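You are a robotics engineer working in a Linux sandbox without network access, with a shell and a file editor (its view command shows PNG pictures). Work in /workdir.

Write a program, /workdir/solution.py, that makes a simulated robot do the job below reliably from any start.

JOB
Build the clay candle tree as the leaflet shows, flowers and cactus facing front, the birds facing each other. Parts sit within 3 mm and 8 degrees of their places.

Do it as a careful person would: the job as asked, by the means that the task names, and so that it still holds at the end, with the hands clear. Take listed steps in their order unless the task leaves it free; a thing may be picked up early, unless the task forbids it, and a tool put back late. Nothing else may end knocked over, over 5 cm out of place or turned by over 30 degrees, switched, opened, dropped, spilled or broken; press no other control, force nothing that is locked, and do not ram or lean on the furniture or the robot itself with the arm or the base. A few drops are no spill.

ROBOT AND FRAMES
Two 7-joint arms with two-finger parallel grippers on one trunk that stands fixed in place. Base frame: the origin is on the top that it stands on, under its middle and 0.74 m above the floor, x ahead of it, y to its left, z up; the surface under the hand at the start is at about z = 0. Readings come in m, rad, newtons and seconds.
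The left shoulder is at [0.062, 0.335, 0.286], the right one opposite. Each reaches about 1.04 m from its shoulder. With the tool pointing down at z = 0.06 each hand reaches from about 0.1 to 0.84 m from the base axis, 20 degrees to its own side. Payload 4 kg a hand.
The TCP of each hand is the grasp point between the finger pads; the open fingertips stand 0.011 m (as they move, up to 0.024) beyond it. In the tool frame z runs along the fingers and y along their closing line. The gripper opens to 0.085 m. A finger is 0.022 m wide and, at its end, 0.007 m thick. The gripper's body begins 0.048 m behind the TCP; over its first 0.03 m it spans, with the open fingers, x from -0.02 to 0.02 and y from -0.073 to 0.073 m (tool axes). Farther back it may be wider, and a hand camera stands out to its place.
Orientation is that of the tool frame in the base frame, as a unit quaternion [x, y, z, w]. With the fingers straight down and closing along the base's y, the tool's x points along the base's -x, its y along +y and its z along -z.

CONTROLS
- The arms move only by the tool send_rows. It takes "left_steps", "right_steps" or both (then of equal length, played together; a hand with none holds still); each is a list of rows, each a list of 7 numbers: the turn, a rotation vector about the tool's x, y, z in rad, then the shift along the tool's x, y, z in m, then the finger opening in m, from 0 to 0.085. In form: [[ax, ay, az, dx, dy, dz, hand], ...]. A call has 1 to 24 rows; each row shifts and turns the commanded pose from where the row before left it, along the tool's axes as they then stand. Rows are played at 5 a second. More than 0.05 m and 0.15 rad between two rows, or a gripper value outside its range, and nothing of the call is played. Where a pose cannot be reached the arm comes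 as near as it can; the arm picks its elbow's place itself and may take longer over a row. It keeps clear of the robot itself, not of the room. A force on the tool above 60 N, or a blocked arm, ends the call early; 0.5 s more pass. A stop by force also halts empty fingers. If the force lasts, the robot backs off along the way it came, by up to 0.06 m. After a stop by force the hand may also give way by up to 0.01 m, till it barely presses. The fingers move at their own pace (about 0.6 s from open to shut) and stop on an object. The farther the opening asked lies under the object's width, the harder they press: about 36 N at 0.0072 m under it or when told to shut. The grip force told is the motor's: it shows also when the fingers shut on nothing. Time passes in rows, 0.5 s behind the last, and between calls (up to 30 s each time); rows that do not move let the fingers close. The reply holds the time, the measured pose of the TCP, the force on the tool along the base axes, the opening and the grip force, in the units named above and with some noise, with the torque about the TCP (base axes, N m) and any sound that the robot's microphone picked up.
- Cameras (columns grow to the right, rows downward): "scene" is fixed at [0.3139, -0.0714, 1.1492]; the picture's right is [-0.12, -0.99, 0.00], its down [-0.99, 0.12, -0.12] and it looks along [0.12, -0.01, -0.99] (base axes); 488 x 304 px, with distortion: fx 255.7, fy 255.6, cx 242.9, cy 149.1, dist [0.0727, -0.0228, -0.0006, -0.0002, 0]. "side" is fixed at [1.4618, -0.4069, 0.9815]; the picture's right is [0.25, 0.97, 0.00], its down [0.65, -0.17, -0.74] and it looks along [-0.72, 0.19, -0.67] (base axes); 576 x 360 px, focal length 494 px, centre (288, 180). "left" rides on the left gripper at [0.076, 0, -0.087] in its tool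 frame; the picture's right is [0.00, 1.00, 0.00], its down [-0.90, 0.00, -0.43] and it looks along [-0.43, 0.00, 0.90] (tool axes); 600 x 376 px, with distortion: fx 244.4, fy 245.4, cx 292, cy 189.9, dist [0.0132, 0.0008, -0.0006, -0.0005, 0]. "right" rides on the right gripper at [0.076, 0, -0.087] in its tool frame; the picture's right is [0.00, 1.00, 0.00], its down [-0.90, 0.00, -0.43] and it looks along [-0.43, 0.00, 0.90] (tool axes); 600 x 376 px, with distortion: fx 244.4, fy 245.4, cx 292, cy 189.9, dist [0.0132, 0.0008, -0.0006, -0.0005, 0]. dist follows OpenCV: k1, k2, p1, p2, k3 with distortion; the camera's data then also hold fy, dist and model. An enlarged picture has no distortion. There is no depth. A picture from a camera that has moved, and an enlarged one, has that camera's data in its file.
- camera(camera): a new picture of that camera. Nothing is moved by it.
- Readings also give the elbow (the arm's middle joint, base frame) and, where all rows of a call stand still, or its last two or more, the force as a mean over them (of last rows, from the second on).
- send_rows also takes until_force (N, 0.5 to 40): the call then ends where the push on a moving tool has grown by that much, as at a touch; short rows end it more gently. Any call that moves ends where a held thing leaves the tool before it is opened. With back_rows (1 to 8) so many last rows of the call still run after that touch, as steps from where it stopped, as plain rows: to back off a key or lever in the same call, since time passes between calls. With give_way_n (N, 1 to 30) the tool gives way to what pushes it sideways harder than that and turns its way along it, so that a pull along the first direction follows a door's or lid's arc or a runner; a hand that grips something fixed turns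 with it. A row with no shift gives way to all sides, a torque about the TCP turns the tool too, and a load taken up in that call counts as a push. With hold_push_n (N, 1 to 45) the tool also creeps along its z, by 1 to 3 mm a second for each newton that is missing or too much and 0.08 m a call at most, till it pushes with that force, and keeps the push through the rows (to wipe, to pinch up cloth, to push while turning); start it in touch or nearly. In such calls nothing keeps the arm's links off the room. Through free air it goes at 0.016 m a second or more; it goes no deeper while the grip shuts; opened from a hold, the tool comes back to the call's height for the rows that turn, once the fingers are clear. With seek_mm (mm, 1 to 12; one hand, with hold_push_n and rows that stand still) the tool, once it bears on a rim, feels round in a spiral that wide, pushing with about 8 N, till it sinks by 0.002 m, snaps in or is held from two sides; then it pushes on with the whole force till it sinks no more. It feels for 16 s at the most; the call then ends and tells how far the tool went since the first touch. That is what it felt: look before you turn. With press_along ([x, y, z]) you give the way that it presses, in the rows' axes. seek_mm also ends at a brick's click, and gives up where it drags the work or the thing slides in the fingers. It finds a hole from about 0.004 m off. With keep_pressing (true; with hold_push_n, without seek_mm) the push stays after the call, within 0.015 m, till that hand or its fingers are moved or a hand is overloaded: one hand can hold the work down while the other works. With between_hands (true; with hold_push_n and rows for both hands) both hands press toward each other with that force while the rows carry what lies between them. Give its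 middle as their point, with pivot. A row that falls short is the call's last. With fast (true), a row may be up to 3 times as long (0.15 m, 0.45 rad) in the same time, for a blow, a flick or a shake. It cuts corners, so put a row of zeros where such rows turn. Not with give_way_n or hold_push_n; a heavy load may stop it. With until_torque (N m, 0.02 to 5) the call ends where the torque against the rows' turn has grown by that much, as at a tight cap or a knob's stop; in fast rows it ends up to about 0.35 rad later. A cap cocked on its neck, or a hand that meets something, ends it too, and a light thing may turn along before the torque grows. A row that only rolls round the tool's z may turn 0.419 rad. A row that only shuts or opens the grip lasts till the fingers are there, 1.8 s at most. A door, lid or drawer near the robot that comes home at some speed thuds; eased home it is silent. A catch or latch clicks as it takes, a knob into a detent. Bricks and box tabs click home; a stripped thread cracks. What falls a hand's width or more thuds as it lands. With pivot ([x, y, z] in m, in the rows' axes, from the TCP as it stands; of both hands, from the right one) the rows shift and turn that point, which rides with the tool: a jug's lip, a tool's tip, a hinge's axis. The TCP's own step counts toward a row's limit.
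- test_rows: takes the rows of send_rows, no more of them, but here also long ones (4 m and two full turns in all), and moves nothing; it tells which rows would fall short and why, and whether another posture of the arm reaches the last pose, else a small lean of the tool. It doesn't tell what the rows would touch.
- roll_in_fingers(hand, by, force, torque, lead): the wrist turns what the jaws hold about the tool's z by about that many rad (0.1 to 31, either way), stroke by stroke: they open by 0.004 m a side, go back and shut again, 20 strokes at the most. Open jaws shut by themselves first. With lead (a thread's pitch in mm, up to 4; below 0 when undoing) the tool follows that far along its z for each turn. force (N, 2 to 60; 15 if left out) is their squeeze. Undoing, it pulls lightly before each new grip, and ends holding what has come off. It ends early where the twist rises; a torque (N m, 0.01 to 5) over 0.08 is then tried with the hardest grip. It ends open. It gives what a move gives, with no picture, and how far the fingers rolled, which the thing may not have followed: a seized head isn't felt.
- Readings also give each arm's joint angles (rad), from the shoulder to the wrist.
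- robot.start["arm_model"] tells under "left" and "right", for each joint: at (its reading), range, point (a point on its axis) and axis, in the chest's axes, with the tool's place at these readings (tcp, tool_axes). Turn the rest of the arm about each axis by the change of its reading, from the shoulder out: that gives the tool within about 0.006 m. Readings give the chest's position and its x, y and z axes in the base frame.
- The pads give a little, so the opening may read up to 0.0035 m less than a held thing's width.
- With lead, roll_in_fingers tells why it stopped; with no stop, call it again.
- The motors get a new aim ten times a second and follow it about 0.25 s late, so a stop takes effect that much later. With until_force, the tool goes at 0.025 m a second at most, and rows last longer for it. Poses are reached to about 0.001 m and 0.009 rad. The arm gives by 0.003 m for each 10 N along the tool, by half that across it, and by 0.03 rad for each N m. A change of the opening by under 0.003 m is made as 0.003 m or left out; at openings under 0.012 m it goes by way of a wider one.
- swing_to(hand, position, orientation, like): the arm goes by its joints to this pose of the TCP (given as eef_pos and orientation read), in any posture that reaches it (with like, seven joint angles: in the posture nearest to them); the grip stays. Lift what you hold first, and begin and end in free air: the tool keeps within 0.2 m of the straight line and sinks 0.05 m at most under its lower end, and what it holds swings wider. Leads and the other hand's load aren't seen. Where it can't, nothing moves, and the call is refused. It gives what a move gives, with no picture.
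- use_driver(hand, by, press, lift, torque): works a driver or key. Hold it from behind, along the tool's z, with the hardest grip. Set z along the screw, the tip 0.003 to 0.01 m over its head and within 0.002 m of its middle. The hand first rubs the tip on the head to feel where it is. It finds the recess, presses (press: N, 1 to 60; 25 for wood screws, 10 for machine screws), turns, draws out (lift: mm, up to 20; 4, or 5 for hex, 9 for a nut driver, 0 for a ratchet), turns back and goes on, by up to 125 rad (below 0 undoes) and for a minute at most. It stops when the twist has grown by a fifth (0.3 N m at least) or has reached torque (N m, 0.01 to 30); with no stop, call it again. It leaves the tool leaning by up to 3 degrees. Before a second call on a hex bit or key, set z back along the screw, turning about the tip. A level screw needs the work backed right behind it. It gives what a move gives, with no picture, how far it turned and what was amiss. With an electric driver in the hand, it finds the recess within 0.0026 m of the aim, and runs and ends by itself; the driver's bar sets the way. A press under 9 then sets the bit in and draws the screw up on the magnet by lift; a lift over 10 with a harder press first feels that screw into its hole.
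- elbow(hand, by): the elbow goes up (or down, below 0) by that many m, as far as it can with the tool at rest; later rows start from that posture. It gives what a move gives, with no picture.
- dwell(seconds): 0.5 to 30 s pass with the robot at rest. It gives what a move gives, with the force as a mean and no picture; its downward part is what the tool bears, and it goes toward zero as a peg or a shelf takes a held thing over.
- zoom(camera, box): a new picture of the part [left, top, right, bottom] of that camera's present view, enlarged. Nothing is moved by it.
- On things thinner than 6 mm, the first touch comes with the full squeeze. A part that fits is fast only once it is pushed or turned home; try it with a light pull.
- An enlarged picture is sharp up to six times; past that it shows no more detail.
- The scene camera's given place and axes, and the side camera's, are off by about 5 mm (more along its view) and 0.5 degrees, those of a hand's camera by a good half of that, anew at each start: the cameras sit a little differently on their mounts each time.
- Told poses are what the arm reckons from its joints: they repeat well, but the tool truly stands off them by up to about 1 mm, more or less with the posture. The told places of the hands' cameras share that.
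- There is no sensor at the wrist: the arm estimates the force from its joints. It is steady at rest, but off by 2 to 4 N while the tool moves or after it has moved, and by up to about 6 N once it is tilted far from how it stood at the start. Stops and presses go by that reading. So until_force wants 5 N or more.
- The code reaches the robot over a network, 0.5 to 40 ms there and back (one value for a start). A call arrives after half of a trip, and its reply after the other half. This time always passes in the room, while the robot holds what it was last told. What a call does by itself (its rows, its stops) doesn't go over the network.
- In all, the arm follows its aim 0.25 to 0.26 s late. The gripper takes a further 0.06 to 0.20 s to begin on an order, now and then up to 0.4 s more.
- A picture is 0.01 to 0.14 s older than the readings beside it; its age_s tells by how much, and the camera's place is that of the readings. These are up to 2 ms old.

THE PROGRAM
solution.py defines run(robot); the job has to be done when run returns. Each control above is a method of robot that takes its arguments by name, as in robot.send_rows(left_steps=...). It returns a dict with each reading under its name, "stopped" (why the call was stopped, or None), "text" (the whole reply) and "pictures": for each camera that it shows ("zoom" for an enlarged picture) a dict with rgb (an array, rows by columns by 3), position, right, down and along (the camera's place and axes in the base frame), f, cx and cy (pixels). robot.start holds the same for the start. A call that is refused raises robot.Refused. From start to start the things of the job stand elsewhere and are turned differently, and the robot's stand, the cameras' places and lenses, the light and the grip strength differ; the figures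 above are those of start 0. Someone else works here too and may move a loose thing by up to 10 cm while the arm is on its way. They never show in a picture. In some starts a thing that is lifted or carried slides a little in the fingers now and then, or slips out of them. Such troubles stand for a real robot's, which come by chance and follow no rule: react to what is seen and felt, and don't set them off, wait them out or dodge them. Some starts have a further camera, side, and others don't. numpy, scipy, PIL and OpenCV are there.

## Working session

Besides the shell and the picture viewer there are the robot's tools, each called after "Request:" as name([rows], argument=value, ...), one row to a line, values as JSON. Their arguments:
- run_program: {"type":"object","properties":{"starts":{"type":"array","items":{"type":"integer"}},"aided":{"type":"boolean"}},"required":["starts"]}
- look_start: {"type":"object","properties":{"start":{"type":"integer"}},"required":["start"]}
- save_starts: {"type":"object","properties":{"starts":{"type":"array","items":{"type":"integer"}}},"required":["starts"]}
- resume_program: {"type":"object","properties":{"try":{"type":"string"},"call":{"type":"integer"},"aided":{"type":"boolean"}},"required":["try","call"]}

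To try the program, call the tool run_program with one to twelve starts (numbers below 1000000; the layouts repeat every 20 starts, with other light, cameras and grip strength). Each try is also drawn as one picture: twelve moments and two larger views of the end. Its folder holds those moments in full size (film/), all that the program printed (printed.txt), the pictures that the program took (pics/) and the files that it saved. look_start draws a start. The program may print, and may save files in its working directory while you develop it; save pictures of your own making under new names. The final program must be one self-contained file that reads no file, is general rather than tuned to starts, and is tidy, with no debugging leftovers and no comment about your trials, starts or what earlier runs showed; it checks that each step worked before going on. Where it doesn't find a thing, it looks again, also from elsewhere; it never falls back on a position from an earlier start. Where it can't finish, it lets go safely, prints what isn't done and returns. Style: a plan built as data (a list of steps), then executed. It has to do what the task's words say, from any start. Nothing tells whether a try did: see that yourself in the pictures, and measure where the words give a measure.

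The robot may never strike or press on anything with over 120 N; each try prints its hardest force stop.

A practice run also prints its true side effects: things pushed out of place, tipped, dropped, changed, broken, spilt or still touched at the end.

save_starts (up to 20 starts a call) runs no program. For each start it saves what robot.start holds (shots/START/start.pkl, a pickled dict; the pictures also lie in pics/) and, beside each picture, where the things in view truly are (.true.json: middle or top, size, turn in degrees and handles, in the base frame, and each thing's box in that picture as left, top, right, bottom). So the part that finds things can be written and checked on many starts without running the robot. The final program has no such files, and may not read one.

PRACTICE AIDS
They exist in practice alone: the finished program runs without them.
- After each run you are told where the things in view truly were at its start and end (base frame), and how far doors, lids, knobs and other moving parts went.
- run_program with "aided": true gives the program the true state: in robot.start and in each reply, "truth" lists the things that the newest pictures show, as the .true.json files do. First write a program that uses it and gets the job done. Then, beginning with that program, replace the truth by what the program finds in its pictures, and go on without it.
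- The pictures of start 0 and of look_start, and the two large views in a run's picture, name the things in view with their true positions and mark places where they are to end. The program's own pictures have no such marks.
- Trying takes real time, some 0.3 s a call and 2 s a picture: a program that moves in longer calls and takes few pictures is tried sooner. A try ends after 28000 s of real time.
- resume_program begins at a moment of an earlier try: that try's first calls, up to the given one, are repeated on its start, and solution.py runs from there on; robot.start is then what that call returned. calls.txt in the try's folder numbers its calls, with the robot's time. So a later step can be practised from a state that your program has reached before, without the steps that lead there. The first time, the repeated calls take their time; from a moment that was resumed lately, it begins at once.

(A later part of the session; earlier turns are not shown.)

```bash
cd /workdir && sed -n 521,1040p solution.py
```

```text
def pixel_grid(view):
    return np.dstack(np.meshgrid(*map(np.arange, view.size))) + 0.5


def corners_of(solids):
    _, _, centres, axes, tapers = map(np.array, zip(*solids))
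    cubes = CUBE * (1 + np.abs(tapers)[:, None, None] * (1, 1, 0))
    return (centres[:, None] + cubes @ axes.transpose(0, 2, 1)).reshape(-1, 3)


def render(view, solids):
    """The depth and the number of the nearest solid (or -1) at each pixel."""
    width, height = view.size
    depth, which = np.full((height, width), np.inf), np.full((height, width), -1)
    xs, ys = ((np.arange(n) + 0.5 - c) / view.focal for n, c in zip(view.size, view.centre))
    corners = corners_of(solids).reshape(-1, 8, 3)
    pixels, ahead = view.project(corners), view.local(corners)[..., 2].max(1) > 0
    lows = np.clip(pixels.min(1), 0, view.size).astype(int)
    highs = np.clip(pixels.max(1) + 1, 0, view.size).astype(int)
    for number in np.flatnonzero((highs > lows).all(1) & ahead):
        solid, (x0, y0), (x1, y1) = solids[number], lows[number], highs[number]
        shrink = np.linalg.inv(solid.axes)
        rays = [a * xs[x0:x1] + (b * ys[y0:y1, None] + c)
                for a, b, c in shrink @ view.frame[:3, :3]]
        with np.errstate(invalid="ignore", divide="ignore"):
            hit = first_hit(solid, shrink @ (view.eye - solid.centre), *rays)
        patch = np.s_[y0:y1, x0:x1]
        nearer = (hit > 0) & (hit < depth[patch])
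        depth[patch][nearer], which[patch][nearer] = hit[nearer], number
    return depth, which


def covered(view, solids, above=-np.inf):
    """The pixels that the solids cover or nearly cover, where they are higher than `above`."""
    small = View(view.frame, view.focal / 2, view.centre / 2, view.size // 2)
    depth, which = render(small, solids)
    heights = small.eye[2] + small.rays(pixel_grid(small))[..., 2] * np.minimum(depth, 9)
    size = 2 * int(0.012 * small.focal + 1) + 1
    mask = cv2.dilate(((which >= 0) & (heights > above)).astype(np.uint8), np.ones((size, size)))
    return cv2.resize(mask, tuple(view.size), interpolation=cv2.INTER_NEAREST) > 0


Outline = namedtuple("Outline", "points normals inner outer solid length")


def outline(view, solids, others=(), pixels=50000):
    """The visible colour edges of the solids, with the colours on their two sides."""
    window = view.window(corners_of(solids), pixels)
    if window is None:
        return None
    every = list(solids) + list(others) + view.robot
    depth, which = render(window, every)
    colours = np.array([solid.colour for solid in every] + [UNKNOWN])[which]
    own = (which >= 0) & (which < len(solids))
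    regions = np.where(own, colours, np.where(colours == UNKNOWN, UNKNOWN, colours + 16))
    padded = np.pad(regions, 1, mode="edge"), np.pad(depth, 1, mode="edge")
    found = []
    for dx, dy in ((1, 0), (-1, 0), (0, 1), (0, -1)):
        region, beyond = (np.roll(a, (-dy, -dx), (0, 1))[1:-1, 1:-1] for a in padded)
        mirrored = (region == UNKNOWN) & (beyond < depth + 0.04)  # the pads reflect what they hold
        rows, columns = np.nonzero(own & (region % 16 != colours) & (depth < beyond) & ~mirrored)
        found.append(np.stack([columns + 0.5 + dx / 2, rows + 0.5 + dy / 2, columns, rows,
                               region[rows, columns] % 16], 1))
    found = np.concatenate(found)
    columns, rows, outer = found[:, 2:].astype(int).T
    inner, normals = colours[rows, columns], np.zeros((len(found), 2))
    for colour in np.unique(inner):
        soft = cv2.GaussianBlur((regions == colour).astype(np.float32), (0, 0), 1.3)
        mine = inner == colour
        normals[mine] = -np.stack([g[rows[mine], columns[mine]] for g in np.gradient(soft)[::-1]], 1)
    points = window.eye + window.rays(found[:, :2]) * depth[rows, columns, None]
    keep = (np.linalg.norm(normals, axis=1) > 0.12) & view.shows(view.project(points), 4)
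    keep &= ~((inner == WHITE) & (outer == UNKNOWN))
    if keep.sum() < 8:
        return None
    length = keep.sum() * view.focal / window.focal
    keep = np.flatnonzero(keep)[::keep.sum() // 700 + 1]
    normals = unit(normals[keep]) @ window.frame[:3, :2].T @ view.frame[:3, :2]
    return Outline(points[keep], normals, inner[keep], outer[keep], which[rows, columns][keep], length)


HUES = {BLUE: (222, 22), GREEN: (138, 36), YELLOW: (46, 13), ORANGE: (17, 11), RED: (0, 10),
        PINK: (328, 18)}


def ramp(values, low, high):
    return np.clip((values - low) / (high - low), 0, 1)


def colour_shares(rgb, grey, shadows=False):
    """How much each pixel looks like each colour; grey is how the table top comes out.

    With `shadows`, the hues count in dark places too, and what is all but black may be any colour.
    """
    hue, strength, value = np.moveaxis(cv2.cvtColor((rgb / grey).astype(np.float32),
                                                    cv2.COLOR_RGB2HSV), -1, 0)
    vivid = ramp(strength, 0.22, 0.42) * ramp(value * strength, 0.05, 0.12)
    shares = np.zeros(hue.shape + (UNKNOWN + 1,), np.float32)
    tinted = ramp(strength, 0.15, 0.35) * ramp(value * strength, 0.02, 0.05) if shadows else vivid
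    for colour, (middle, width) in HUES.items():
        shares[..., colour] = tinted * ramp(np.abs(wrap(hue - middle, 360)), width + 5, width - 3)
    if shadows:
        shares[..., :WHITE] = np.maximum(shares[..., :WHITE], 0.7 * ramp(value, 0.25, 0.12)[..., None])
    shares[..., BLACK] = (1 - vivid) * ramp(value, 0.7, 0.4)
    shares[..., WHITE] = (1 - vivid) * ramp(value, 0.4, 0.7)
    shares[..., SHADE] = np.clip(1 - value / 1.5, 0, 1)
    shares[..., LIGHT] = (1 - vivid) * ramp(value, 0.95, 1.2)
    return shares


def find_edges(view, edges, pixels, reach, band):
    """How far along its normal each expected edge lies in the picture, and how plain it is.

    An edge is a sharp change with the right colours in bands on its two sides (all in pixels).
    """
    steps = np.arange(-2 * (reach + band) - 2, 2 * (reach + band) + 3) / 2
    rgb = view.sample(pixels[:, None] + steps[:, None] * edges.normals[:, None])
    rows = np.arange(len(pixels))
    beside_black = (edges.inner == BLACK) | (edges.outer == BLACK)
    shares = np.where(beside_black[:, None, None], colour_shares(rgb, view.grey),
                      colour_shares(rgb, view.grey, shadows=True))
    inside = shares[rows, :, edges.inner] - shares[rows, :, edges.outer]
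    brightness = np.log(rgb.sum(2) + 30)
    inside = np.where((edges.inner == SHADE)[:, None], -2 * brightness, inside)
    inside = np.where((edges.outer == SHADE)[:, None], 2 * brightness, inside)
    fall = np.float32([[1] * 2 * band + [0] + [-1] * 2 * band]) / (2 * band)
    contrast = np.clip(cv2.filter2D(inside.astype(np.float32), -1, fall), 0, 1)
    tone = np.sqrt(rgb / view.grey)
    sharpness = np.linalg.norm(np.roll(tone, 2, 1) - np.roll(tone, -2, 1), axis=2)
    nearness = (np.abs(steps) <= reach) * (1 - 0.35 * (steps / reach) ** 2)
    best = (contrast * sharpness / (sharpness + 0.3) * nearness).argmax(1)
    change = np.linalg.norm(np.roll(rgb, 1, 1) - np.roll(rgb, -1, 1), axis=2)
    around = np.clip(best[:, None] + np.arange(-4, 5), 1, len(steps) - 2)
    change = change[rows[:, None], around]
    peak = np.maximum(change - 0.6 * change.max(1, keepdims=True), 0) + 1e-6
    plain = ramp(contrast[rows, best], 0.1, 0.45) * ramp(sharpness[rows, best], 0.04, 0.14)
    return (peak * steps[around]).sum(1) / peak.sum(1), plain


# ---------------------------------------------------------------- measuring

def freedom(frame, shifts, turns):
    """Rows of (shift, turn) in the base frame: likely errors (mm, degrees) along frame's axes."""
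    rows = np.diag(np.r_[np.multiply(shifts, MM), np.multiply(turns, DEG)])
    return (rows @ np.kron(np.eye(2), frame[:3, :3].T))[rows.any(1)]


def nudged(frame, twist):
    return pose(frame[:3, 3] + twist[:3], pose(turn=twist[3:])[:3, :3] @ frame[:3, :3])


FIXED = np.zeros((0, 6))
SLIDE_COST = 0.015
Fit = namedtuple("Fit", "pose agreement length mount mount_free")


def refine(views, solids, guess, free, others=(), reaches=(4, 2, 1), mount_free=FIXED):
    """Moves a part from `guess` till its outline lies on the edges in the views.

    `free` says how the part may be off, and `mount_free` how the camera may be. Edges are
    sought within each of `reaches` (mm) in turn. The result tells what share of the outline
    agrees with the pictures, the outline's length, and how the camera may still be off.
    """
    count = len(free)
    state = np.zeros(count + len(mount_free) + 1)

    def standing():
        mount = nudged(np.eye(4), state[count:-1] @ mount_free)
        return nudged(guess, state[:count] @ free), mount

    for reach in reaches:
        frame, mount = standing()
        drawn = [(view, outline(view.moved(mount), turned(solids, frame), others)) for view in views]
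        drawn = [(view, edges, apply(inverse(frame), edges.points)) for view, edges in drawn if edges]
        for _ in range(3):
            frame, mount = standing()
            normal, pull, agreeing = np.eye(len(state)), -state, np.full(2, (0, 1e-9))
            for view, edges, points in drawn:
                view, points = view.moved(mount), apply(frame, points)
                local = view.local(points)
                scale = view.focal / np.median(local[:, 2]) * MM
                span = max(2, int(reach * scale))
                offset, plain = find_edges(view, edges, view.project(points), span, int(2.5 + 0.4 * scale))
                slope = np.c_[edges.normals, -(edges.normals * local[:, :2]).sum(1) / local[:, 2]]
                slope *= view.focal / local[:, 2:]
                in_base = slope @ view.frame[:3, :3].T
                by_part = np.c_[in_base, np.cross(points - frame[:3, 3], in_base)] @ free.T
                by_mount = -np.c_[slope, np.cross(local, slope)] @ mount_free.T
                noise = np.hypot(0.5, 0.15 * scale)
                rows = np.c_[by_part, by_mount, np.full(len(points), noise)]
                offset = offset - state[-1] * noise
                weight = plain / (1 + (offset / (span / 3 + 0.3)) ** 2)
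                weight *= min(edges.length / 15, 50) / len(points) / noise ** 2
                normal += (rows * weight[:, None]).T @ rows
                pull += rows.T @ (weight * offset)
                close = (plain > 0.3) & (np.abs(offset) < np.hypot(1, 0.5 * scale))
                agreeing += np.multiply(edges.length, (close.mean(), 1))
            state += np.linalg.solve(normal, pull)
    frame, mount = standing()
    doubt = np.linalg.cholesky(np.linalg.inv(normal)[count:-1, count:-1])
    return Fit(frame, agreeing[0] / agreeing[1], agreeing[1], mount, doubt.T @ mount_free)


Match = namedtuple("Match", "score visible pose")


def likeness(view, shares, kind, frame, reach):
    """How well a part covers its colours in the picture, once slid by up to `reach` to suit.

    The UNKNOWN share marks the pixels that tell nothing.
    """
    solids = turned(kind.solids, frame)
    window = view.window(corners_of(solids), 900 + len(kind.points) // 2, whole=True)
    if window is None:
        return Match(0, 0, frame)
    colours = np.array([solid.colour for solid in solids] + [UNKNOWN])[render(window, solids)[1]]
    vivid, body = colours < WHITE, colours != UNKNOWN
    around = (cv2.dilate(body.astype(np.uint8), np.ones((7, 7))) > 0) & ~body
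    if not vivid.any():
        return Match(0, 0, frame)
    slides = grid(*[np.linspace(-reach, reach, 9)] * 2, [0])
    middle = apply(frame, kind.marks.mean(0))
    moves = view.project(middle + slides) - view.project(middle)

    def shares_at(mask, channel):
        pixels = view.project(window.eye + window.rays(np.argwhere(mask)[:, ::-1] + 0.5))
        x, y = np.clip(pixels + moves[:, None], 0, view.size - 1).astype(int).transpose(2, 0, 1)
        return shares[y, x, channel].sum(1)

    expected = vivid.sum() - shares_at(vivid, UNKNOWN)
    agreeing = shares_at(vivid, colours[vivid])
    spilt = sum(shares_at(around, colour) for colour in np.unique(colours[vivid]))
    scores = agreeing / (np.maximum(expected, 0.6 * vivid.sum()) + spilt)
    white = colours == WHITE
    if white.sum() > vivid.sum():
        intruding = shares_at(white, kind.colour) / vivid.sum()
        light = shares_at(white, LIGHT) / (white.sum() - shares_at(white, UNKNOWN) + 1)
        scores = scores * ramp(light, 0, 0.4) + 0.1 - 0.5 * intruding
    best = (scores - 0.2 * np.linalg.norm(slides, axis=1)).argmax()
    return Match(scores[best], expected[len(slides) // 2] / vivid.sum(), shifted(frame, slides[best]))


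def patches(view, shares, colour):
    """The middle pixels of the patches of a colour that are large enough to be part of a part."""
    _, _, sizes, middles = cv2.connectedComponentsWithStats((shares[..., colour] > 0.4).astype(np.uint8))
    middles = middles[1:] + 0.5
    depth = view.local(view.on_level(middles, 0.02))[:, 2]
    return middles[sizes[1:, cv2.CC_STAT_AREA] * (depth / view.focal) ** 2 > (6 * MM) ** 2]


def guesses(view, middles, kind, rest):
    """Poses of a part resting like `rest` that would put its marks on these patches."""
    marks = apply(rest, kind.marks)
    spots = np.array([view.on_level(middles, mark[2]) for mark in marks])

    def frame_for(turn, mark, spot):
        return shifted(yawed(turn) @ rest, spot - apply(yawed(turn), mark))

    if len(marks) == 1:
        count = 16 if kind is BIRD or 0.1 < lean_of(rest) < 3 else 8 if kind.symmetry == 2 else 1
        return [frame_for(turn * np.pi / 8, marks[0], spot) for spot in spots[0] for turn in range(count)]
    frames = []
    for one, other in itertools.combinations(range(len(marks)), 2):
        span = (marks[other] - marks[one]) @ (1, 1j, 0)
        spans = (spots[other] - spots[one][:, None]) @ (1, 1j, 0)
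        for first, second in np.argwhere((np.abs(np.abs(spans) - abs(span)) < 0.01) & (abs(span) > 0.14)):
            frames.append(frame_for(np.angle(spans[first, second] / span), (marks[one] + marks[other]) / 2,
                                    (spots[one, first] + spots[other, second]) / 2))
    misses = [np.linalg.norm(spots - apply(frame, marks)[:, None], axis=2).min(1) for frame in frames]
    return [frames[number] for number in np.argsort([np.minimum(miss, 0.015).sum() for miss in misses])[:12]]


def keyed_turn(views, kind, frame):
    """Turns a part whose outline is round till its dark keys lie on dark spots of the views."""
    frames = [frame @ yawed(turn) for turn in np.arange(-np.pi, np.pi, 2 * DEG) / kind.symmetry]
    keys = np.array([apply(candidate, kind.keys) for candidate in frames])
    return frames[sum(view.sample(view.project(keys)).sum((1, 2)) for view in views).argmin()]


def grain_of(view, blur):
    """The direction of the edges in a picture, as doubled angles; of length 1 where they are plain."""
    tone = cv2.GaussianBlur(np.sqrt(view.rgb / view.grey).astype(np.float32), (0, 0), blur)
    down, right = np.gradient(tone * blur, axis=(0, 1))
    xx, yy, xy = ((a * b).sum(2) for a, b in ((right, right), (down, down), (right, down)))
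    return np.dstack([xx - yy, 2 * xy]) / (xx + yy + 0.015 ** 2)[..., None]


def slide_between(before, now, solids, centre, free):
    """How a part has moved before a hand's camera: the twist about `centre` that carries its
    edges in one view onto those in the other, and how alike they then are.

    The solids stand as in `before`, and `free` says how they may move.
    """
    now = View(before.frame, now.focal, now.centre, now.size, now.rgb, now.grey)
    depth, which = render(before, solids + before.robot)
    own = (which >= 0) & (which < len(solids))
    scale = before.focal / np.median(depth[own]) * MM
    rim = np.ones((int(scale) + 3,) * 2)
    depth = cv2.erode(np.where(own, depth, 9), rim)
    usable = (depth < 9) & ~before.blank() & (cv2.dilate(np.uint8(which >= len(solids)), rim) == 0)
    chance, best = np.random.default_rng(0), np.zeros((1, len(free)))
    middle, spread = best[0], 1.5 * np.eye(len(free))
    for blur in (0.8, 0.5, 0.3, 0.15):
        old, new = (grain_of(view, max(blur * scale, 1)) for view in (before, now))
        rows, columns = np.nonzero(usable & (np.linalg.norm(old, axis=2) > 0.6))
        rows, columns = (numbers[::len(rows) // 700 + 1] for numbers in (rows, columns))
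        if len(rows) < 20:
            return np.zeros(6), 0
        points = before.eye + before.rays(np.c_[columns, rows] + 0.5) * depth[rows, columns, None]
        for _ in range(4):
            states = np.r_[best[:3], 0 * best[:1], chance.multivariate_normal(middle, spread, 300)]
            twists = (states @ free)[:, None]
            moved = points + twists[..., :3] + np.cross(twists[..., 3:], points - centre)
            likeness = ((now.sample(now.project(moved), new) * old[rows, columns]).sum((1, 2))
                        / (old[rows, columns] ** 2).sum())
            order = np.argsort(SLIDE_COST * np.abs(states).sum(1) - likeness)[:25]
            best = states[order]
            middle, spread = best[:8].mean(0), 1.3 * np.cov(best.T) + 1e-3 * np.eye(len(free))
    return best[0] @ free, likeness[order[0]]


# ---------------------------------------------------------------- the arms

# Postures with the hand well up, in which an arm can turn about its column.
FOLDED = np.array([(0, 0.05, 0, 1.4, 0, 1.7, 0), (0, -0.3, 0, 1.55, 0, 1.85, 0),
                   (0, 0.45, 0, 1.2, 0, 1.5, 0)])
COLUMN = np.array([(0, 50), (190, 50), (230, 68), (330, 68), (350, 40)])
GUARD = 7  # mm: an arm does not go nearer to a column than this


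def effort(postures, others):
    """About how much it takes to swing between postures."""
    change = np.abs(postures - others)
    return change.max(-1) + 0.15 * change.sum(-1)


def bend_of(postures):
    """The lesser of the bends at the elbow and at the wrist; a stretched arm cannot be steered well."""
    return postures[..., [3, 5]].min(-1)


class Arm:
    """One arm: its kinematics, its camera's mount, and its state as last read."""

    def __init__(self, side, start):
        model = start["arm_model"][side]
        chest = pose(start["chest position"], np.transpose(start["chest axes"]))
        self.side, self.at, self.limits = side, np.array(model["at"]), np.array(model["range"])
        self.pivots = apply(chest, model["point"])
        self.axes = unit(np.array(model["axis"]) @ chest[:3, :3].T)
        self.foot = self.pivots[0] * (1, 1, 0)
        self.read(start)
        self.first_tool = self.aim = self.tool  # rows go on from the aim, not from where the tool got to
        self.mount = inverse(self.tool) @ told_frame(start["pictures"][side])
        self.asked, self.calibrated = min(self.opening, 0.085), False
        self.looks, self.shunned = [], []  # where it has looked from, and postures that have failed
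        self.trail = [self.joints]
        self.load = self.in_hand = self.width = self.as_taken = None
        self.porch = self.clear_height = None  # the way out, while the hand is down among things

    def read(self, reply):
        turn = Rotation.from_quat(reply[self.side + "_orientation"]).as_matrix()
        self.tool = pose(reply[self.side + "_eef_pos"], turn)
        self.joints = np.array(reply[self.side + "_joint angles"])
        self.opening = reply[self.side + "_grip_width"]

    def chain(self, postures):
        """The tool poses, and the joints' pivots and axes, for rows of joint angles."""
        frames = np.tile(np.eye(4), (len(postures), 1, 1))
        pivots, axes = [], []
        for pivot, axis, angles in zip(self.pivots, self.axes, (postures - self.at).T):
            pivots.append(frames[:, :3, :3] @ pivot + frames[:, :3, 3])
            axes.append(frames[:, :3, :3] @ axis)
            frames[:, :3, :3] = frames[:, :3, :3] @ Rotation.from_rotvec(np.outer(angles, axis)).as_matrix()
            frames[:, :3, 3] = pivots[-1] - frames[:, :3, :3] @ pivot
        return frames @ self.first_tool, np.stack(pivots, 1), np.stack(axes, 1)

    def sweep(self, goal):
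        """The tool's poses, a short row apart, as the joints turn from where they are to `goal`."""
        return self.chain(np.linspace(self.joints, goal, 3 + int(24 * effort(self.joints, goal))))[0]

    def solve(self, tools, seeds, margin=0.1):
        """Postures near `seeds`, with the same third joint, for tool poses; NaN where none is."""
        tools = np.array(tools)
        postures = np.array(np.broadcast_to(seeds, (len(tools), 7)))
        for step in range(16):
            now, pivots, axes = self.chain(postures)
            turn = turn_vector(tools[:, :3, :3] @ now[:, :3, :3].transpose(0, 2, 1))
            if step < 2:
                postures[:, 6] += (turn * axes[:, 6]).sum(1)
                continue
            error = np.c_[tools[:, :3, 3] - now[:, :3, 3], 0.3 * turn]
            slopes = np.concatenate([np.cross(axes, now[:, None, :3, 3] - pivots), 0.3 * axes], 2)
            slopes[:, 2] = 0
            square = slopes.transpose(0, 2, 1) @ slopes + 1e-4 * np.eye(6)
            change = (slopes @ np.linalg.solve(square, error[..., None]))[..., 0]
            postures += change / np.maximum(1, 2 * np.abs(change).max(1, keepdims=True))
        postures = wrap(postures)
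        good = (np.linalg.norm(error, axis=1) < MM) & (self.slack(postures) > margin)
        return np.where((good & (bend_of(postures) > 0.28))[:, None], postures, np.nan)

    def reach(self, tools, elbow=0.0):
        """Elbow-up postures for tool poses, with the third joint at `elbow`."""
        tools = np.array(tools)
        wrists = tools[:, :3, 3] - 0.31 * tools[:, :3, 2] - self.foot
        seeds = np.tile([0, 0.4, elbow, 1.5, 0, 1.2, 0], (len(tools), 1))
        seeds[:, 0] = np.arctan2(wrists[:, 1], wrists[:, 0]) * self.axes[0, 2]
        return self.solve(tools, seeds)

    def slack(self, postures):
        return np.minimum(postures - self.limits[:, 0], self.limits[:, 1] - postures).min(-1)

    def mistrust(self, postures):
        failures = sum(effort(failed, postures[..., :len(failed)]) < 0.6 for failed in self.shunned)
        return np.where(failures < 2, 6 * failures, np.inf)

    def strain(self, postures):
        """How poorly postures suit: joints near their ends, a stretched arm, a wrist by a column."""
        wrists = self.chain(postures)[1][:, 5, :2]
        lacks = [0.35 - self.slack(postures), 0.7 - bend_of(postures),
                 0.28 - np.linalg.norm(wrists - self.foot[:2] * (1, -1), axis=1),
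                 0.28 - np.linalg.norm(wrists - (-0.15, 0), axis=1)]
        return (3, 5, 15, 15) @ np.maximum(lacks, 0) + self.mistrust(postures)

    def upper_arm(self):
        """The room that the arm takes when it stands as upright as it can."""
        return turned(lathe(UNKNOWN, [(290, 62), (770, 62)]), pose(self.foot))

    def column(self, margin=0):
        return turned(lathe(UNKNOWN, COLUMN + (0, margin)), pose(self.foot))

    def links(self):
        """The moving links as they stand, without the hand."""
        shoulder, elbow, wrist, flange = self.chain(self.joints[None])[1][0, [1, 3, 5, 6]] / MM
        return (cone(UNKNOWN, shoulder, elbow, 62, 62) + ball(UNKNOWN, elbow, 75)
                + cone(UNKNOWN, elbow, wrist, 60, 52) + ball(UNKNOWN, wrist, 65)
                + cone(UNKNOWN, wrist, flange, 52, 44))

    def hand(self):
        return turned(hand_solids(self.opening / MM), self.tool)

    def solids(self):
        return self.column() + self.links() + self.hand()

    def carried(self):
        return [] if self.load is None else self.load.solids()

    def cloud(self):
        """Points on the hand and its load, in the tool frame."""
        points = hand_points(5 * round(self.opening / MM / 5), 8)
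        return points if self.load is None else np.r_[points, apply(self.in_hand, self.load.kind.points[::3])]


# ---------------------------------------------------------------- what stands where

LEAST_SCORE, SURE_SCORE, GOOD_WORTH, FULL_WORTH = 0.55, 0.72, 0.5, 0.6
BLIND = np.eye(UNKNOWN + 1)[UNKNOWN]
SMALL_KINDS = [kind for kind in KIT if kind not in (FOOT, *BOUGHS)]
RIGHT, CROOKED, DOUBTFUL = range(3)
Sighting = namedtuple("Sighting", "kind match worth")


class Part:
    """A part that has been found. `worth` rates its best sighting.

    Once it is built in by `step`, `base` is what bears it and `state` how it was seen to sit.
    """

    def __init__(self, kind, frame, worth):
        self.kind, self.pose, self.worth = kind, frame, worth
        self.base = self.step = self.state = None

    def solids(self):
        return turned(self.kind.solids, self.pose)

    def points(self):
        return apply(self.pose, self.kind.points)

    def middle(self):
        return apply(self.pose, UP * self.kind.height / 2)

    def upright(self):
        return lean_of(self.pose) < UPRIGHT


class World:
    """The table (its y points to the wall), the leaflet and the parts, as far as seen."""

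    CELL, HALF = 0.008, 170

    def __init__(self, arms):
        self.arms, self.parts, self.built = arms, [], {}
        self.table = self.leaflet = None
        self.missed = []  # parts that have gone from the hand or from their place
        self.bumps = []  # clouds of points about where an arm has run into something
        self.upset = False  # whether parts may have fallen over
        self.tree_astray = False
        self.unexplored = 0.25  # up to this height there may be things that are not known yet
        side = (np.arange(2 * self.HALF) - self.HALF) * self.CELL
        self.ground = grid(side, side, [0])
        self.votes, self.whites = np.zeros((len(self.ground), 3)), []

    def robot(self):
        return MAST + [solid for arm in self.arms for solid in arm.solids()]

    def around(self, *left_out):
        """The leaflet and all parts but these and the held ones, as solids."""
        left_out += tuple(arm.load for arm in self.arms)
        leaflet = [] if self.leaflet is None else turned(LEAFLET, self.leaflet)
        return leaflet + [s for part in self.parts if part not in left_out for s in part.solids()]

    def over_table(self, points, margin=0.0):
        return (np.abs(apply(inverse(self.table), points)[..., :2]) < TABLE_SIZE / 2 - margin).all(-1)

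    def table_colour(self, view):
        """The colour of the table top in this view, or None if too little of it shows."""
        spots = view.on_level(pixel_grid(view), 0)
        known = (self.over_table(spots, 0.03) if self.table is not None else
                 (np.abs(spots - self.arms[0].foot * (1, 0, 0))[..., :2] < (0.08, 0.33)).all(-1))
        known &= ~covered(view, view.robot + self.around())
```

```bash
cd /workdir && sed -n 1041,1500p solution.py
```

```text
        return np.median(view.rgb[known], 0) if known.sum() > 300 else None

    def find_furniture(self, view):
        """Adds a wide view to what is known of the table and the leaflet."""
        relative = view.rgb / view.grey
        value = relative.mean(2)
        tint = np.ptp(relative, axis=2) / (value + 0.05)
        told = ~covered(view, view.robot) & ~view.blank()
        top = ramp(tint, 0.16, 0.08) * ramp(value, 1.35, 1.2) * ramp(value, 0.4, 0.55)
        floor = ramp(relative[..., 0] / (relative[..., 2] + 0.01), 1.17, 1.27) * (value > 0.6)
        white = ramp(value, 1.15, 1.3) * ramp(tint, 0.3, 0.2)
        near = np.linalg.norm(self.ground - view.eye, axis=1) < 2.5 * view.eye[2]
        self.votes += view.look_up(np.dstack([top * told, floor * told, told]), self.ground) * near[:, None]
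        self.whites.append((view, (2 * white - 1) * told))
        self.fit_table()
        self.fit_leaflet()

    def fit_table(self):
        """The table is the grey oblong under both arms, with floor to be seen before it."""
        side = 2 * self.HALF
        seen = (self.votes[:, :2] / (self.votes[:, 2:] + 0.3)).astype(np.float32)
        feet, best = np.array([arm.foot for arm in self.arms]), -np.inf
        size = np.rint(TABLE_SIZE / self.CELL).astype(int)
        for angle in np.arange(0, np.pi, DEG / 2):
            turn = yawed(angle)[:2, :2]
            warp = np.c_[turn[::-1], self.HALF - turn[::-1].sum(1) * self.HALF]
            top, floor = cv2.split(cv2.warpAffine(seen.reshape(side, side, 2), warp, (side, side),
                                                  flags=cv2.INTER_LINEAR | cv2.WARP_INVERSE_MAP))
            sums = (cv2.boxFilter(top - 4 * floor, -1, size, normalize=False)
                    + 2 * cv2.boxFilter(floor, -1, size + 12, normalize=False))
            across = feet[:, :2] @ turn
            low, high = across.max(0) - TABLE_SIZE / 2, across.min(0) + TABLE_SIZE / 2
            (x0, y0), (x1, y1) = (np.array([low, high]) / self.CELL + self.HALF).astype(int)
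            sums = sums[y0:y1 + 1, x0:x1 + 1]
            if sums.size and sums.max() > best:
                best, (y, x) = sums.max(), np.unravel_index(sums.argmax(), sums.shape)
                centre = (np.array([x + x0, y + y0, self.HALF]) - self.HALF) * self.CELL
                self.table = yawed(angle) @ pose(centre)
        x, y, _ = apply(inverse(self.table), self.ground).T
        beside = (np.abs(x) < TABLE_SIZE[0] / 2) & (np.abs(np.abs(y) - TABLE_SIZE[1] / 2 - 0.08) < 0.08)
        if seen[beside, 1] @ np.sign(y[beside]) > 0:
            self.table = self.table @ yawed(np.pi)

    def fit_leaflet(self):
        """The leaflet is the white board before the wall that faces the table's front."""
        width, length = LEAFLET_SIZE * MM

        def best_of(places, play):
            across = np.linspace(-1, 1, 12)
            sheet = grid(across * (width / 2 - play), np.linspace(play, length - play, 12), [0])
            beside = grid([-width / 2 - play, width / 2 + play], np.linspace(0, length / 2, 8), [0])
            before = grid(across * width / 2, [-play], [0])
            x, y, z = np.r_[apply(LEAFLET_FACE, np.r_[sheet, beside]), before].T
            signs = np.where(np.arange(len(x)) < len(sheet), 1, -2)
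            cos, sin = np.cos(places[:, 2:]), np.sin(places[:, 2:])
            spots = apply(self.table, np.stack(np.broadcast_arrays(
                places[:, :1] + cos * x - sin * y, places[:, 1:2] + sin * x + cos * y, z), -1))
            return places[sum(view.look_up(white, spots) @ signs for view, white in self.whites).argmax()]

        place = best_of(grid(range(-21, 22), range(12), range(-3, 4)) * (0.02, 0.02, 8 * DEG), 0.02)
        for play in (0.01, 0.004):
            place = best_of(place + grid(*[np.linspace(-play, play, 9)] * 3) * (2.5, 2.5, 12), play)
        self.leaflet = self.table @ pose((*place[:2], 0), UP * place[2])

    def loose(self, kind=None):
        """The parts that are neither built in nor held."""
        held = [arm.load for arm in self.arms]
        return [part for part in self.parts
                if part.base is None and part not in held and kind in (None, part.kind)]

    def unbuilt(self, kind):
        return KIT[kind] - sum(part.kind is kind for part in self.built.values())

    def complete(self):
        return not KIT - Counter(part.kind for part in self.parts if part.worth > GOOD_WORTH)

    def miss(self, part):
        """Strikes off a part that is not where it should be, and all that was built on it."""
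        for borne in self.borne_by(part):
            self.miss(borne)
        self.parts = [other for other in self.parts if other is not part]
        self.built = {name: other for name, other in self.built.items() if other is not part}
        self.missed.append(part)

    def borne_by(self, part):
        return [other for other in self.parts if other.base is part and other is not part]

    def seat(self, step):
        """The pose that a step's part takes on its base, as that stands."""
        return self.built[step.base].pose @ pose(np.multiply(step.place, MM), UP * step.turn * DEG)

    def grown(self, steps):
        """The world as it will be after these steps, without the loose parts."""
        world = copy.copy(self)
        world.built = dict(self.built)
        for step in steps:
            world.built.setdefault(step.name, Part(step.kind, world.seat(step), FULL_WORTH))
        world.parts = list(world.built.values())
        return world

    def build_in(self, part, step):
        part.base, part.step, self.built[step.name] = self.built[step.base], step, part
        part.state = DOUBTFUL
        self.reseat(part)

    def reseat(self, part):
        """Puts a built part exactly on its seat, turned as it is."""
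        seat = self.seat(part.step)
        self.move(part, seat @ yawed(yaw_of(inverse(seat) @ part.pose)))

    def off_turn(self, part):
        """By how much a built part is turned on its seat, if it has a front."""
        turn = yaw_of(inverse(self.seat(part.step)) @ part.pose)
        return wrap(turn, 2 * np.pi / part.kind.symmetry) if part.kind.has_front else 0.0

    def straightening(self, part):
        """The turn about the rod that would bring the bough under a part in line with the foot."""
        bough = part.base
        return bough.pose @ yawed(-self.off_turn(bough) if bough.kind in BOUGHS else 0) @ inverse(bough.pose)

    def doubt_all(self):
        for part in self.built.values():
            part.state = DOUBTFUL if part.step else None

    def move(self, part, frame):
        change = frame @ inverse(part.pose)
        for borne in self.borne_by(part):
            self.move(borne, change @ borne.pose)
        part.pose = frame

    def table_shares(self, view, hidden, grain):
        """The colours on the table, but for where solids hide it or pixels are over `grain` wide.

        Where a part may show against the floor, only colours that the floor lacks are told.
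        """
        shares = colour_shares(view.rgb, view.grey)
        spots, tops = (view.on_level(pixel_grid(view), height) for height in (0, 0.05))
        far = np.linalg.norm(spots - view.eye, axis=2) > min(2.2 * view.eye[2], grain * view.focal)
        relative = view.rgb / view.grey
        glaring = (shares[..., [GREEN, PINK]].max(2) > 0.3) | (relative.min(2) < 0.4 * relative.max(2))
        told = self.over_table(spots, 0.004) | (glaring & self.over_table(tops, -0.03))
        hidden = hidden + [solid for arm in self.arms for solid in arm.carried()]
        shares[far | view.blank() | ~told] = BLIND
        shares[covered(view, view.robot, LOOSE_HEIGHT) | covered(view, hidden)] = BLIND
        return shares

    def unexplained(self, view, colours=HUES):
        """Where this view shows colours that belong to no well-known part."""
        known = self.around(*[part for part in self.parts if part.worth <= GOOD_WORTH])
        shares = self.table_shares(view, known, 6 * MM)
        return view.on_level(np.concatenate([patches(view, shares, colour) for colour in colours]), 0.025)

    def notice(self, view):
        """Brings the loose parts up to date with a view."""
        shares = self.table_shares(view, self.around(*self.loose()), 2.6 * MM)

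        def sighting(kind, frame, reach):
            match = likeness(view, shares, kind, frame, reach)
            grain = np.linalg.norm(frame[:3, 3] - view.eye) / view.focal / MM
            return Sighting(kind, match, min(match.score * match.visible ** 0.5 - 0.12 * grain, FULL_WORTH))

        def account_for(part):
            shares[covered(view, part.solids())] = BLIND

        doubtful = {}
        for part in sorted(self.loose(), key=lambda p: -len(p.kind.points)):
            seen = sighting(part.kind, part.pose, 0.008)
            if seen.match.score < SURE_SCORE and seen.match.visible > 0.6:
                doubtful[part] = seen
                continue
            if seen.worth >= part.worth and seen.match.visible > 0.6:
                part.pose, part.worth = seen.match.pose, seen.worth
            account_for(part)
        for kinds in ([FOOT], [LONG_BOUGH], [SHORT_BOUGH], SMALL_KINDS):
            kinds = [kind for kind in kinds if self.unbuilt(kind)]
            middles = {colour: patches(view, shares, colour) for colour in {kind.colour for kind in kinds}}
            found = [sighting(kind, frame, 0.02 if kind is FOOT else 0.006) for kind in kinds
                     for rest in [np.eye(4)] + kind.falls * self.upset
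                     for frame in guesses(view, middles[kind.colour], kind, rest)]
            for seen in sorted(found, key=lambda s: -s.match.score):
                if seen.match.score > LEAST_SCORE and seen.match.visible > 0.6:
                    seen = sighting(seen.kind, seen.match.pose, 0.002)
                    if seen.match.score > LEAST_SCORE and seen.match.visible > 0.6 and self.admits(seen):
                        account_for(self.enter(seen, doubtful))
            for part in doubtful:
                if part.kind in kinds and doubtful[part].match.score > 0.4:
                    account_for(part)
        self.parts = [part for part in self.parts if part not in doubtful
                      or doubtful[part].match.score > 0.3 or doubtful[part].match.visible < 0.8]

    def other_rests(self, view, part):
        """For each way in which a loose part can rest, the pose that suits a close view of it best."""
        shares = self.table_shares(view, self.around(part), 2.6 * MM)
        middles = patches(view, shares, part.kind.colour)
        matches = [[likeness(view, shares, part.kind, frame, 0.006)
                    for frame in guesses(view, middles, part.kind, rest)]
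                   for rest in [np.eye(4)] + part.kind.falls]
        return [max(found, key=lambda match: match.score).pose for found in matches if found]

    def follow_tree(self, view):
        """Moves the tree to where this view shows its foot, if that is plainly another place."""
        foot = self.built["foot"]
        shares = self.table_shares(view, self.around(foot, *self.built.values()), 2.6 * MM)
        frames = guesses(view, patches(view, shares, BLUE), FOOT, yawed(yaw_of(foot.pose)))
        here, *elsewhere = [likeness(view, shares, FOOT, frame, 0.02) for frame in [foot.pose] + frames]
        best = max([here] + elsewhere, key=lambda match: match.score)
        if best.score > LEAST_SCORE and best.visible > 0.6:
            self.move(foot, best.pose)

    def admits(self, seen):
        """Whether the place of a sighting is not taken by a larger part that is well known."""
        larger = [part.points() for part in self.parts
                  if part.worth > GOOD_WORTH and len(part.kind.points) > 1.6 * len(seen.kind.points)
                  and part.kind not in SMALL_KINDS]
        return all(np.linalg.norm(points - seen.match.pose[:3, 3], axis=1).min() > 0.007 for points in larger)

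    def enter(self, seen, doubtful):
        """Takes a sighting for a new part, or for the one that was known in about that place."""
        new = Part(seen.kind, seen.match.pose, seen.worth)
        for old in self.loose():
            large = old.kind is new.kind and new.kind not in SMALL_KINDS
            if np.linalg.norm(old.middle() - new.middle()) < (1 if large else 0.02):
                gone = old in doubtful and doubtful.pop(old).match.score < seen.match.score - 0.15
                if gone or new.worth >= old.worth:
                    old.kind, old.pose, old.worth = new.kind, new.pose, new.worth
                return old
        self.parts.append(new)
        return new


# ---------------------------------------------------------------- finding ways

MAST_POINTS, LEAFLET_POINTS = surface_points(MAST, 6 * MM), surface_points(LEAFLET, 6 * MM)
TRAVEL_ROOM, LINK_ROOM, FINGER_ROOM = 0.022, 0.012, 2.5 * MM
ELBOWS = (0, 0.6, -0.6, 1.1, -1.1)
SCATTER = np.array([0.4, 0.3, 0.4, 0.3, 0.3, 0.3, 0.6])
MOST_TILT, TIP_ROOM, MOST_DETOURS = 76 * DEG, 0.8 * MM, 1500

# Balls that enclose an arm's links: between which two joints, how far along, and the radius.
LINK_BALLS = np.array([(1, 3, share, 0.058) for share in np.linspace(0.42, 0.88, 5)]
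                      + [(3, 5, 0, 0.072), (5, 6, 0, 0.06), (5, 6, 0.3, 0.05), (5, 6, 0.55, 0.043)]
                      + [(3, 5, share, 0.055) for share in np.linspace(0.17, 0.85, 5)])
HAND_BALLS = np.array([(0, 0, -0.01), (0, 0, -0.08), (0.05, 0, -0.13)])


def link_balls(pivots):
    start, end = (pivots[:, LINK_BALLS[:, column].astype(int)] for column in (0, 1))
    return start + (end - start) * LINK_BALLS[:, 2:3]


class Obstacles:
    """A cloud of points, the table and the wall, to measure the room that is left to an arm."""

    def __init__(self, world, points):
        columns = [surface_points(arm.column(GUARD), 6 * MM) for arm in world.arms]
        leaflet = apply(world.leaflet, LEAFLET_POINTS)
        fixed = [MAST_POINTS, leaflet, *columns, *world.bumps]
        self.tree = cKDTree(np.concatenate(fixed + points), balanced_tree=False)
        self.level, self.backward = world.unexplored, world.table[:3, 1]
        self.wall = world.table[:3, 3] @ self.backward + TABLE_SIZE[1] / 2 - 0.02

    @classmethod
    def of(cls, world, arm, other=True):
        """All that this arm and its load can run into, with the other arm as it is or folded away."""
        others = [surface_points(second.links() + second.hand() if other else second.upper_arm(), 10 * MM)
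                  for second in world.arms if second is not arm]
        return cls(world, others + [part.points() for part in world.parts if part is not arm.load])

    def room(self, points, limit):
        near = self.tree.query(points, distance_upper_bound=limit)[0]
        return np.minimum(np.minimum(near, limit), self.wall - points @ self.backward)

    def link_room(self, pivots):
        return (self.room(link_balls(pivots), 0.12) - LINK_BALLS[:, 3]).min(1)

    def cloud_room(self, clouds):
        """The least room around each copy of a cloud. A few points tell which others need asking."""
        cloud = clouds[0]
        codes = np.rint(cloud / 0.03) @ (1, 1e2, 1e4)
        _, firsts, cells = np.unique(codes, return_index=True, return_inverse=True)
        coarse = self.room(clouds[:, firsts], 0.08)
        rooms = np.tile(np.minimum(coarse.min(1, keepdims=True), 0.03), len(cloud))
        unsure = coarse[:, cells] - np.linalg.norm(cloud - cloud[firsts[cells]], axis=1) < rooms
        rooms[unsure] = self.room(clouds[unsure], 0.03)
        return rooms.min(1)

    def rooms(self, arm, postures, cloud):
        """The room around the links, and around, beneath and behind a cloud that moves with the tool."""
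        tools, pivots, _ = arm.chain(postures)
        points = cloud @ tools[:, :3, :3].transpose(0, 2, 1) + tools[:, None, :3, 3]
        upper_arm = np.linalg.norm(points[:, ::5, None] - link_balls(pivots)[:, None, :5], axis=3)
        return np.stack([self.link_room(pivots), self.cloud_room(points),
                         points[..., 2].min(1) - self.level, upper_arm.min((1, 2)) - 0.065], 1)

    def allow(self, arm, postures):
        return (self.rooms(arm, postures, arm.cloud()) > TRAVEL_ROOM).all(1)


def detours(arm, ends):
    """Postures by way of which an arm might get from one end to the other: the likely ones, then any."""
    between = np.linspace(*ends, 5)
    tools = arm.chain(between)[0]
    vias = [arm.solve(pose(UP * rise) @ tools, between) for rise in (0.04, 0.09, 0.16, 0.25, 0.35)]
    vias += [np.where((1, 0, 0, 0, 0, 0, 1), between, folded) for folded in FOLDED]
    vias = np.concatenate(vias + [arm.trail[-6:]])
    vias = vias[np.isfinite(vias[:, 0])]
    yield from vias[np.argsort(effort(vias[:, None], ends).sum(1))]
    chance = np.random.default_rng(len(arm.shunned))
    for _ in range(MOST_DETOURS):
        middle = chance.choice(vias if chance.random() < 0.6 else ends)
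        via = middle + chance.normal(size=7) * SCATTER * chance.uniform(0.3, 1.6)
        tool = arm.chain(via[None])[0][0]
        modest = via[1] > -0.35 and tool[2, 3] < 0.55 and tool[2, 2] < 0
        if modest and arm.slack(via) > 0.1 and bend_of(via) > 0.3:
            yield via


def route(arm, goal, obstacles):
    """Postures to swing through from where the arm stands to `goal`; none if there is no way.

    Paths are grown from both ends till two of them meet.
    """
    cloud, ends = arm.cloud(), np.array([arm.joints, goal])
    end_rooms = np.minimum(obstacles.rooms(arm, ends, cloud), TRAVEL_ROOM)
    end_places = arm.chain(ends)[0][:, :3, 3]

    def free(postures):
        """Near the two ends, which may be tight, less room is asked for."""
        away = np.linalg.norm(arm.chain(postures)[0][:, None, :3, 3] - end_places, axis=2)
        asked = (end_rooms - 0.15 * np.abs(end_rooms) - MM + 0.12 * away[..., None]).min(1)
        return (obstacles.rooms(arm, postures, cloud) > np.minimum(asked, TRAVEL_ROOM)).all(1)

    def share_free(one, other):
        postures = np.linspace(one, other, 6 + int(np.abs(other - one) @ (60, 60, 35, 45, 25, 30, 12)))
        for first in range(0, len(postures), 12):
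            passed = free(postures[first:first + 12])
            if not passed.all():
                return 0.8 * max(first + passed.argmin() - 1, 0) / len(postures)
        return 1

    def grow(paths, target):
        path = paths[effort(np.array([path[-1] for path in paths]), target).argmin()]
        share = share_free(path[-1], target)
        if share * effort(path[-1], target) > 0.05 or share == 1:
            path = [*path, path[-1] + share * (target - path[-1])]
            paths.append(path)
        return path, share == 1

    def tautened(path):
        """Leaves out the corners of a path, or pulls them in, as far as it stays free."""
        for share in (1, 1, 0.5, 0.5, 1):
            for n in range(len(path) - 2, 0, -1):
                corner = path[n] + share * ((path[n - 1] + path[n + 1]) / 2 - path[n])
                if share_free(corner, path[n - 1]) == 1 and share_free(corner, path[n + 1]) == 1:
                    path[n:n + 1] = [corner] * (share < 1)
        return path

    if share_free(*ends) == 1:
        return [goal]
    trees = [[[end]] for end in ends]
    for number, target in enumerate(detours(arm, ends)):
        if free(target[None])[0]:
            one = grow(trees[number % 2], target)[0]
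            other, met = grow(trees[1 - number % 2], one[-1])
            if met:
                path = tautened(one + other[-2::-1])
                return path[-2::-1] if number % 2 else path[1:]
    return []


def pointing_down(direction, tilt):
    """The tool's turn when it closes along `direction` and leans to its camera's side by `tilt`."""
    return yawed(direction - np.pi / 2) @ pose(turn=(0, np.pi, 0)) @ pose(turn=(0, -tilt, 0))


# The tool's pose in a part's frame. Holds with one key are the same to the part's symmetry.
Hold = namedtuple("Hold", "key tool width cost")

# The hand comes from `top`, where the arm has `posture`, down to `porch` and from there to `tool`.
Way = namedtuple("Way", "arm hold tool porch top posture cost")


@functools.cache
def holds_of(kind, grip=0):
    """The holds on a part that stands upright."""
    holds, (low, width, directions) = [], kind.grips[grip]
    for direction, tilt in itertools.product(directions, range(-50, 61, 10)):
        turn = pointing_down(direction * DEG, tilt * DEG)
        past_axis = (14 - 11 * abs(np.sin(tilt * DEG))) / np.cos(tilt * DEG)
        place = UP * (low + 14) + turn[:3, 2] * (past_axis - fingertip(width))
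        key = (tilt, direction % (360 // kind.symmetry) if kind.symmetry else 0)
        cost = (tilt / 22) ** 2 + 0.3 * (tilt < 0) + 0.8 * (kind.symmetry == 2 and direction % 90 > 0)
        holds.append(Hold(key, shifted(turn, place * MM), width, cost))
    return holds


def rests_in(kind, tool, width):
    """The poses in which a hand can leave a part on the table from this hold, by rising risk.

    It may be left leaning a little or just above the table or, failing that, lying.
    """
    hinge, hand, rests = unit(np.cross(UP, tool[:3, 2])), hand_points(width, 3.5), []
    for lean in [*np.linspace(0, 1.5 * kind.steady, 7), *{lean_of(fall) for fall in kind.falls}]:
        rest = pose(turn=hinge * lean)
        rest = raised(rest, -apply(rest, kind.points)[:, 2].min())
        drop = max(TIP_ROOM - (apply(rest @ tool, hand)[:, 2] + 0.03 * np.minimum(hand[:, 2], 0)).min(), 0)
        slant = np.arccos(np.clip(-(rest @ tool)[2, 2], -1, 1))
        risk = (drop / (3 * MM)) ** 2 + ((lean / kind.steady) ** 2 if lean < UPRIGHT else 10 * lean)
        if drop < 6 * MM and slant < MOST_TILT:
            rests.append((risk + (slant / MOST_TILT) ** 8, raised(rest, drop)))
    return sorted(rests, key=lambda rest: rest[0])


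def side_holds(kind, frame):
    """The holds on a part that has fallen over, in lists by how upright it can be left from them."""
    axis, surface, choices = frame[:3, 2], cKDTree(apply(frame, kind.points)), {}
    for waist in kind.waists:
        place = apply(frame, np.multiply(waist.place, MM))
        angles = ALL_ROUND[::2] if axis[2] < -0.95 else waist.angles
        for angle, tilt in grid(angles, [0] if angles is LENGTHWISE else range(-45, 56, 5)) * DEG:
            turn = pointing_down(np.arctan2(axis[1], axis[0]) + angle, tilt)
            aside = turn[:3, 0] * np.sign(turn[:3, 0] @ axis) * waist.shift
            tool = shifted(turn, place + (aside - turn[:3, 2] * fingertip(waist.width)) * MM)
            if surface.query(place + turn[:3, 1] * waist.width / 2 * MM)[0] > 5 * MM:
                continue
            bite = (apply(tool, pad_corners(waist.width))[:, 2].min() - TIP_ROOM) / np.cos(tilt)
            tool = inverse(frame) @ tool @ pose(UP * min(bite, 6 * MM))
            for risk, rest in rests_in(kind, tool, waist.width)[:1] if bite > 1.5 * MM else []:
                cost = 2 * risk + (tilt / 0.7) ** 2 + (max(6 - bite / MM, 0) / 2.5) ** 2
                rank = round(lean_of(rest), 2) if lean_of(rest) > UPRIGHT else risk > 2
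                choices.setdefault(rank, []).append(Hold(None, tool, waist.width, cost))
    return [choices[rank] for rank in sorted(choices)]


def bare_holds(kind, frame):
    """Holds from all sides on a part that has fallen over, which only serve to move it as it lies."""
    points, holds = apply(frame, kind.points), []
    for direction, tilt in grid(ALL_ROUND, (-65, -58, -50, -40, -25, 0, 25, 40, 48)) * DEG:
        tool = shifted(pointing_down(np.arctan2(*frame[1::-1, 2]) + direction, tilt), points.mean(0))
        x, y, z = apply(inverse(tool), points).T / MM
        x, y = (values[(np.abs(x) < 11) & (z < 4)] for values in (x, y))
        width = 2 * round(np.ptp(y) / 2)
        square = all(np.abs(x[np.abs(y - side) < 1.2]).min() < 3 for side in (y.min(), y.max()))
        tool = tool @ pose(np.array([0, (y.min() + y.max()) / 2, -fingertip(width)]) * MM)
        bite = min((apply(tool, pad_corners(width))[:, 2].min() - TIP_ROOM) / np.cos(tilt), 8 * MM)
        if square and 12 < width < 70 and bite > 3 * MM:
            holds.append(Hold(None, inverse(frame) @ tool @ pose(UP * bite), width, (tilt / 0.7) ** 2))
    return holds


def holds_now(arm, turns, widths):
    """The hold that an arm has on its load, in these turns (degrees) of it and let go to these widths."""
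    tool = inverse(arm.in_hand)
    return [Hold(None, yawed(turn * DEG) @ tool, width, 0) for turn in turns for width in widths]


class Site:
    """A part in some pose, and the ways in which a hand can get to it there and away again.

    The hand comes straight down, or down beside the part by `sidestep` and then in sideways.
```

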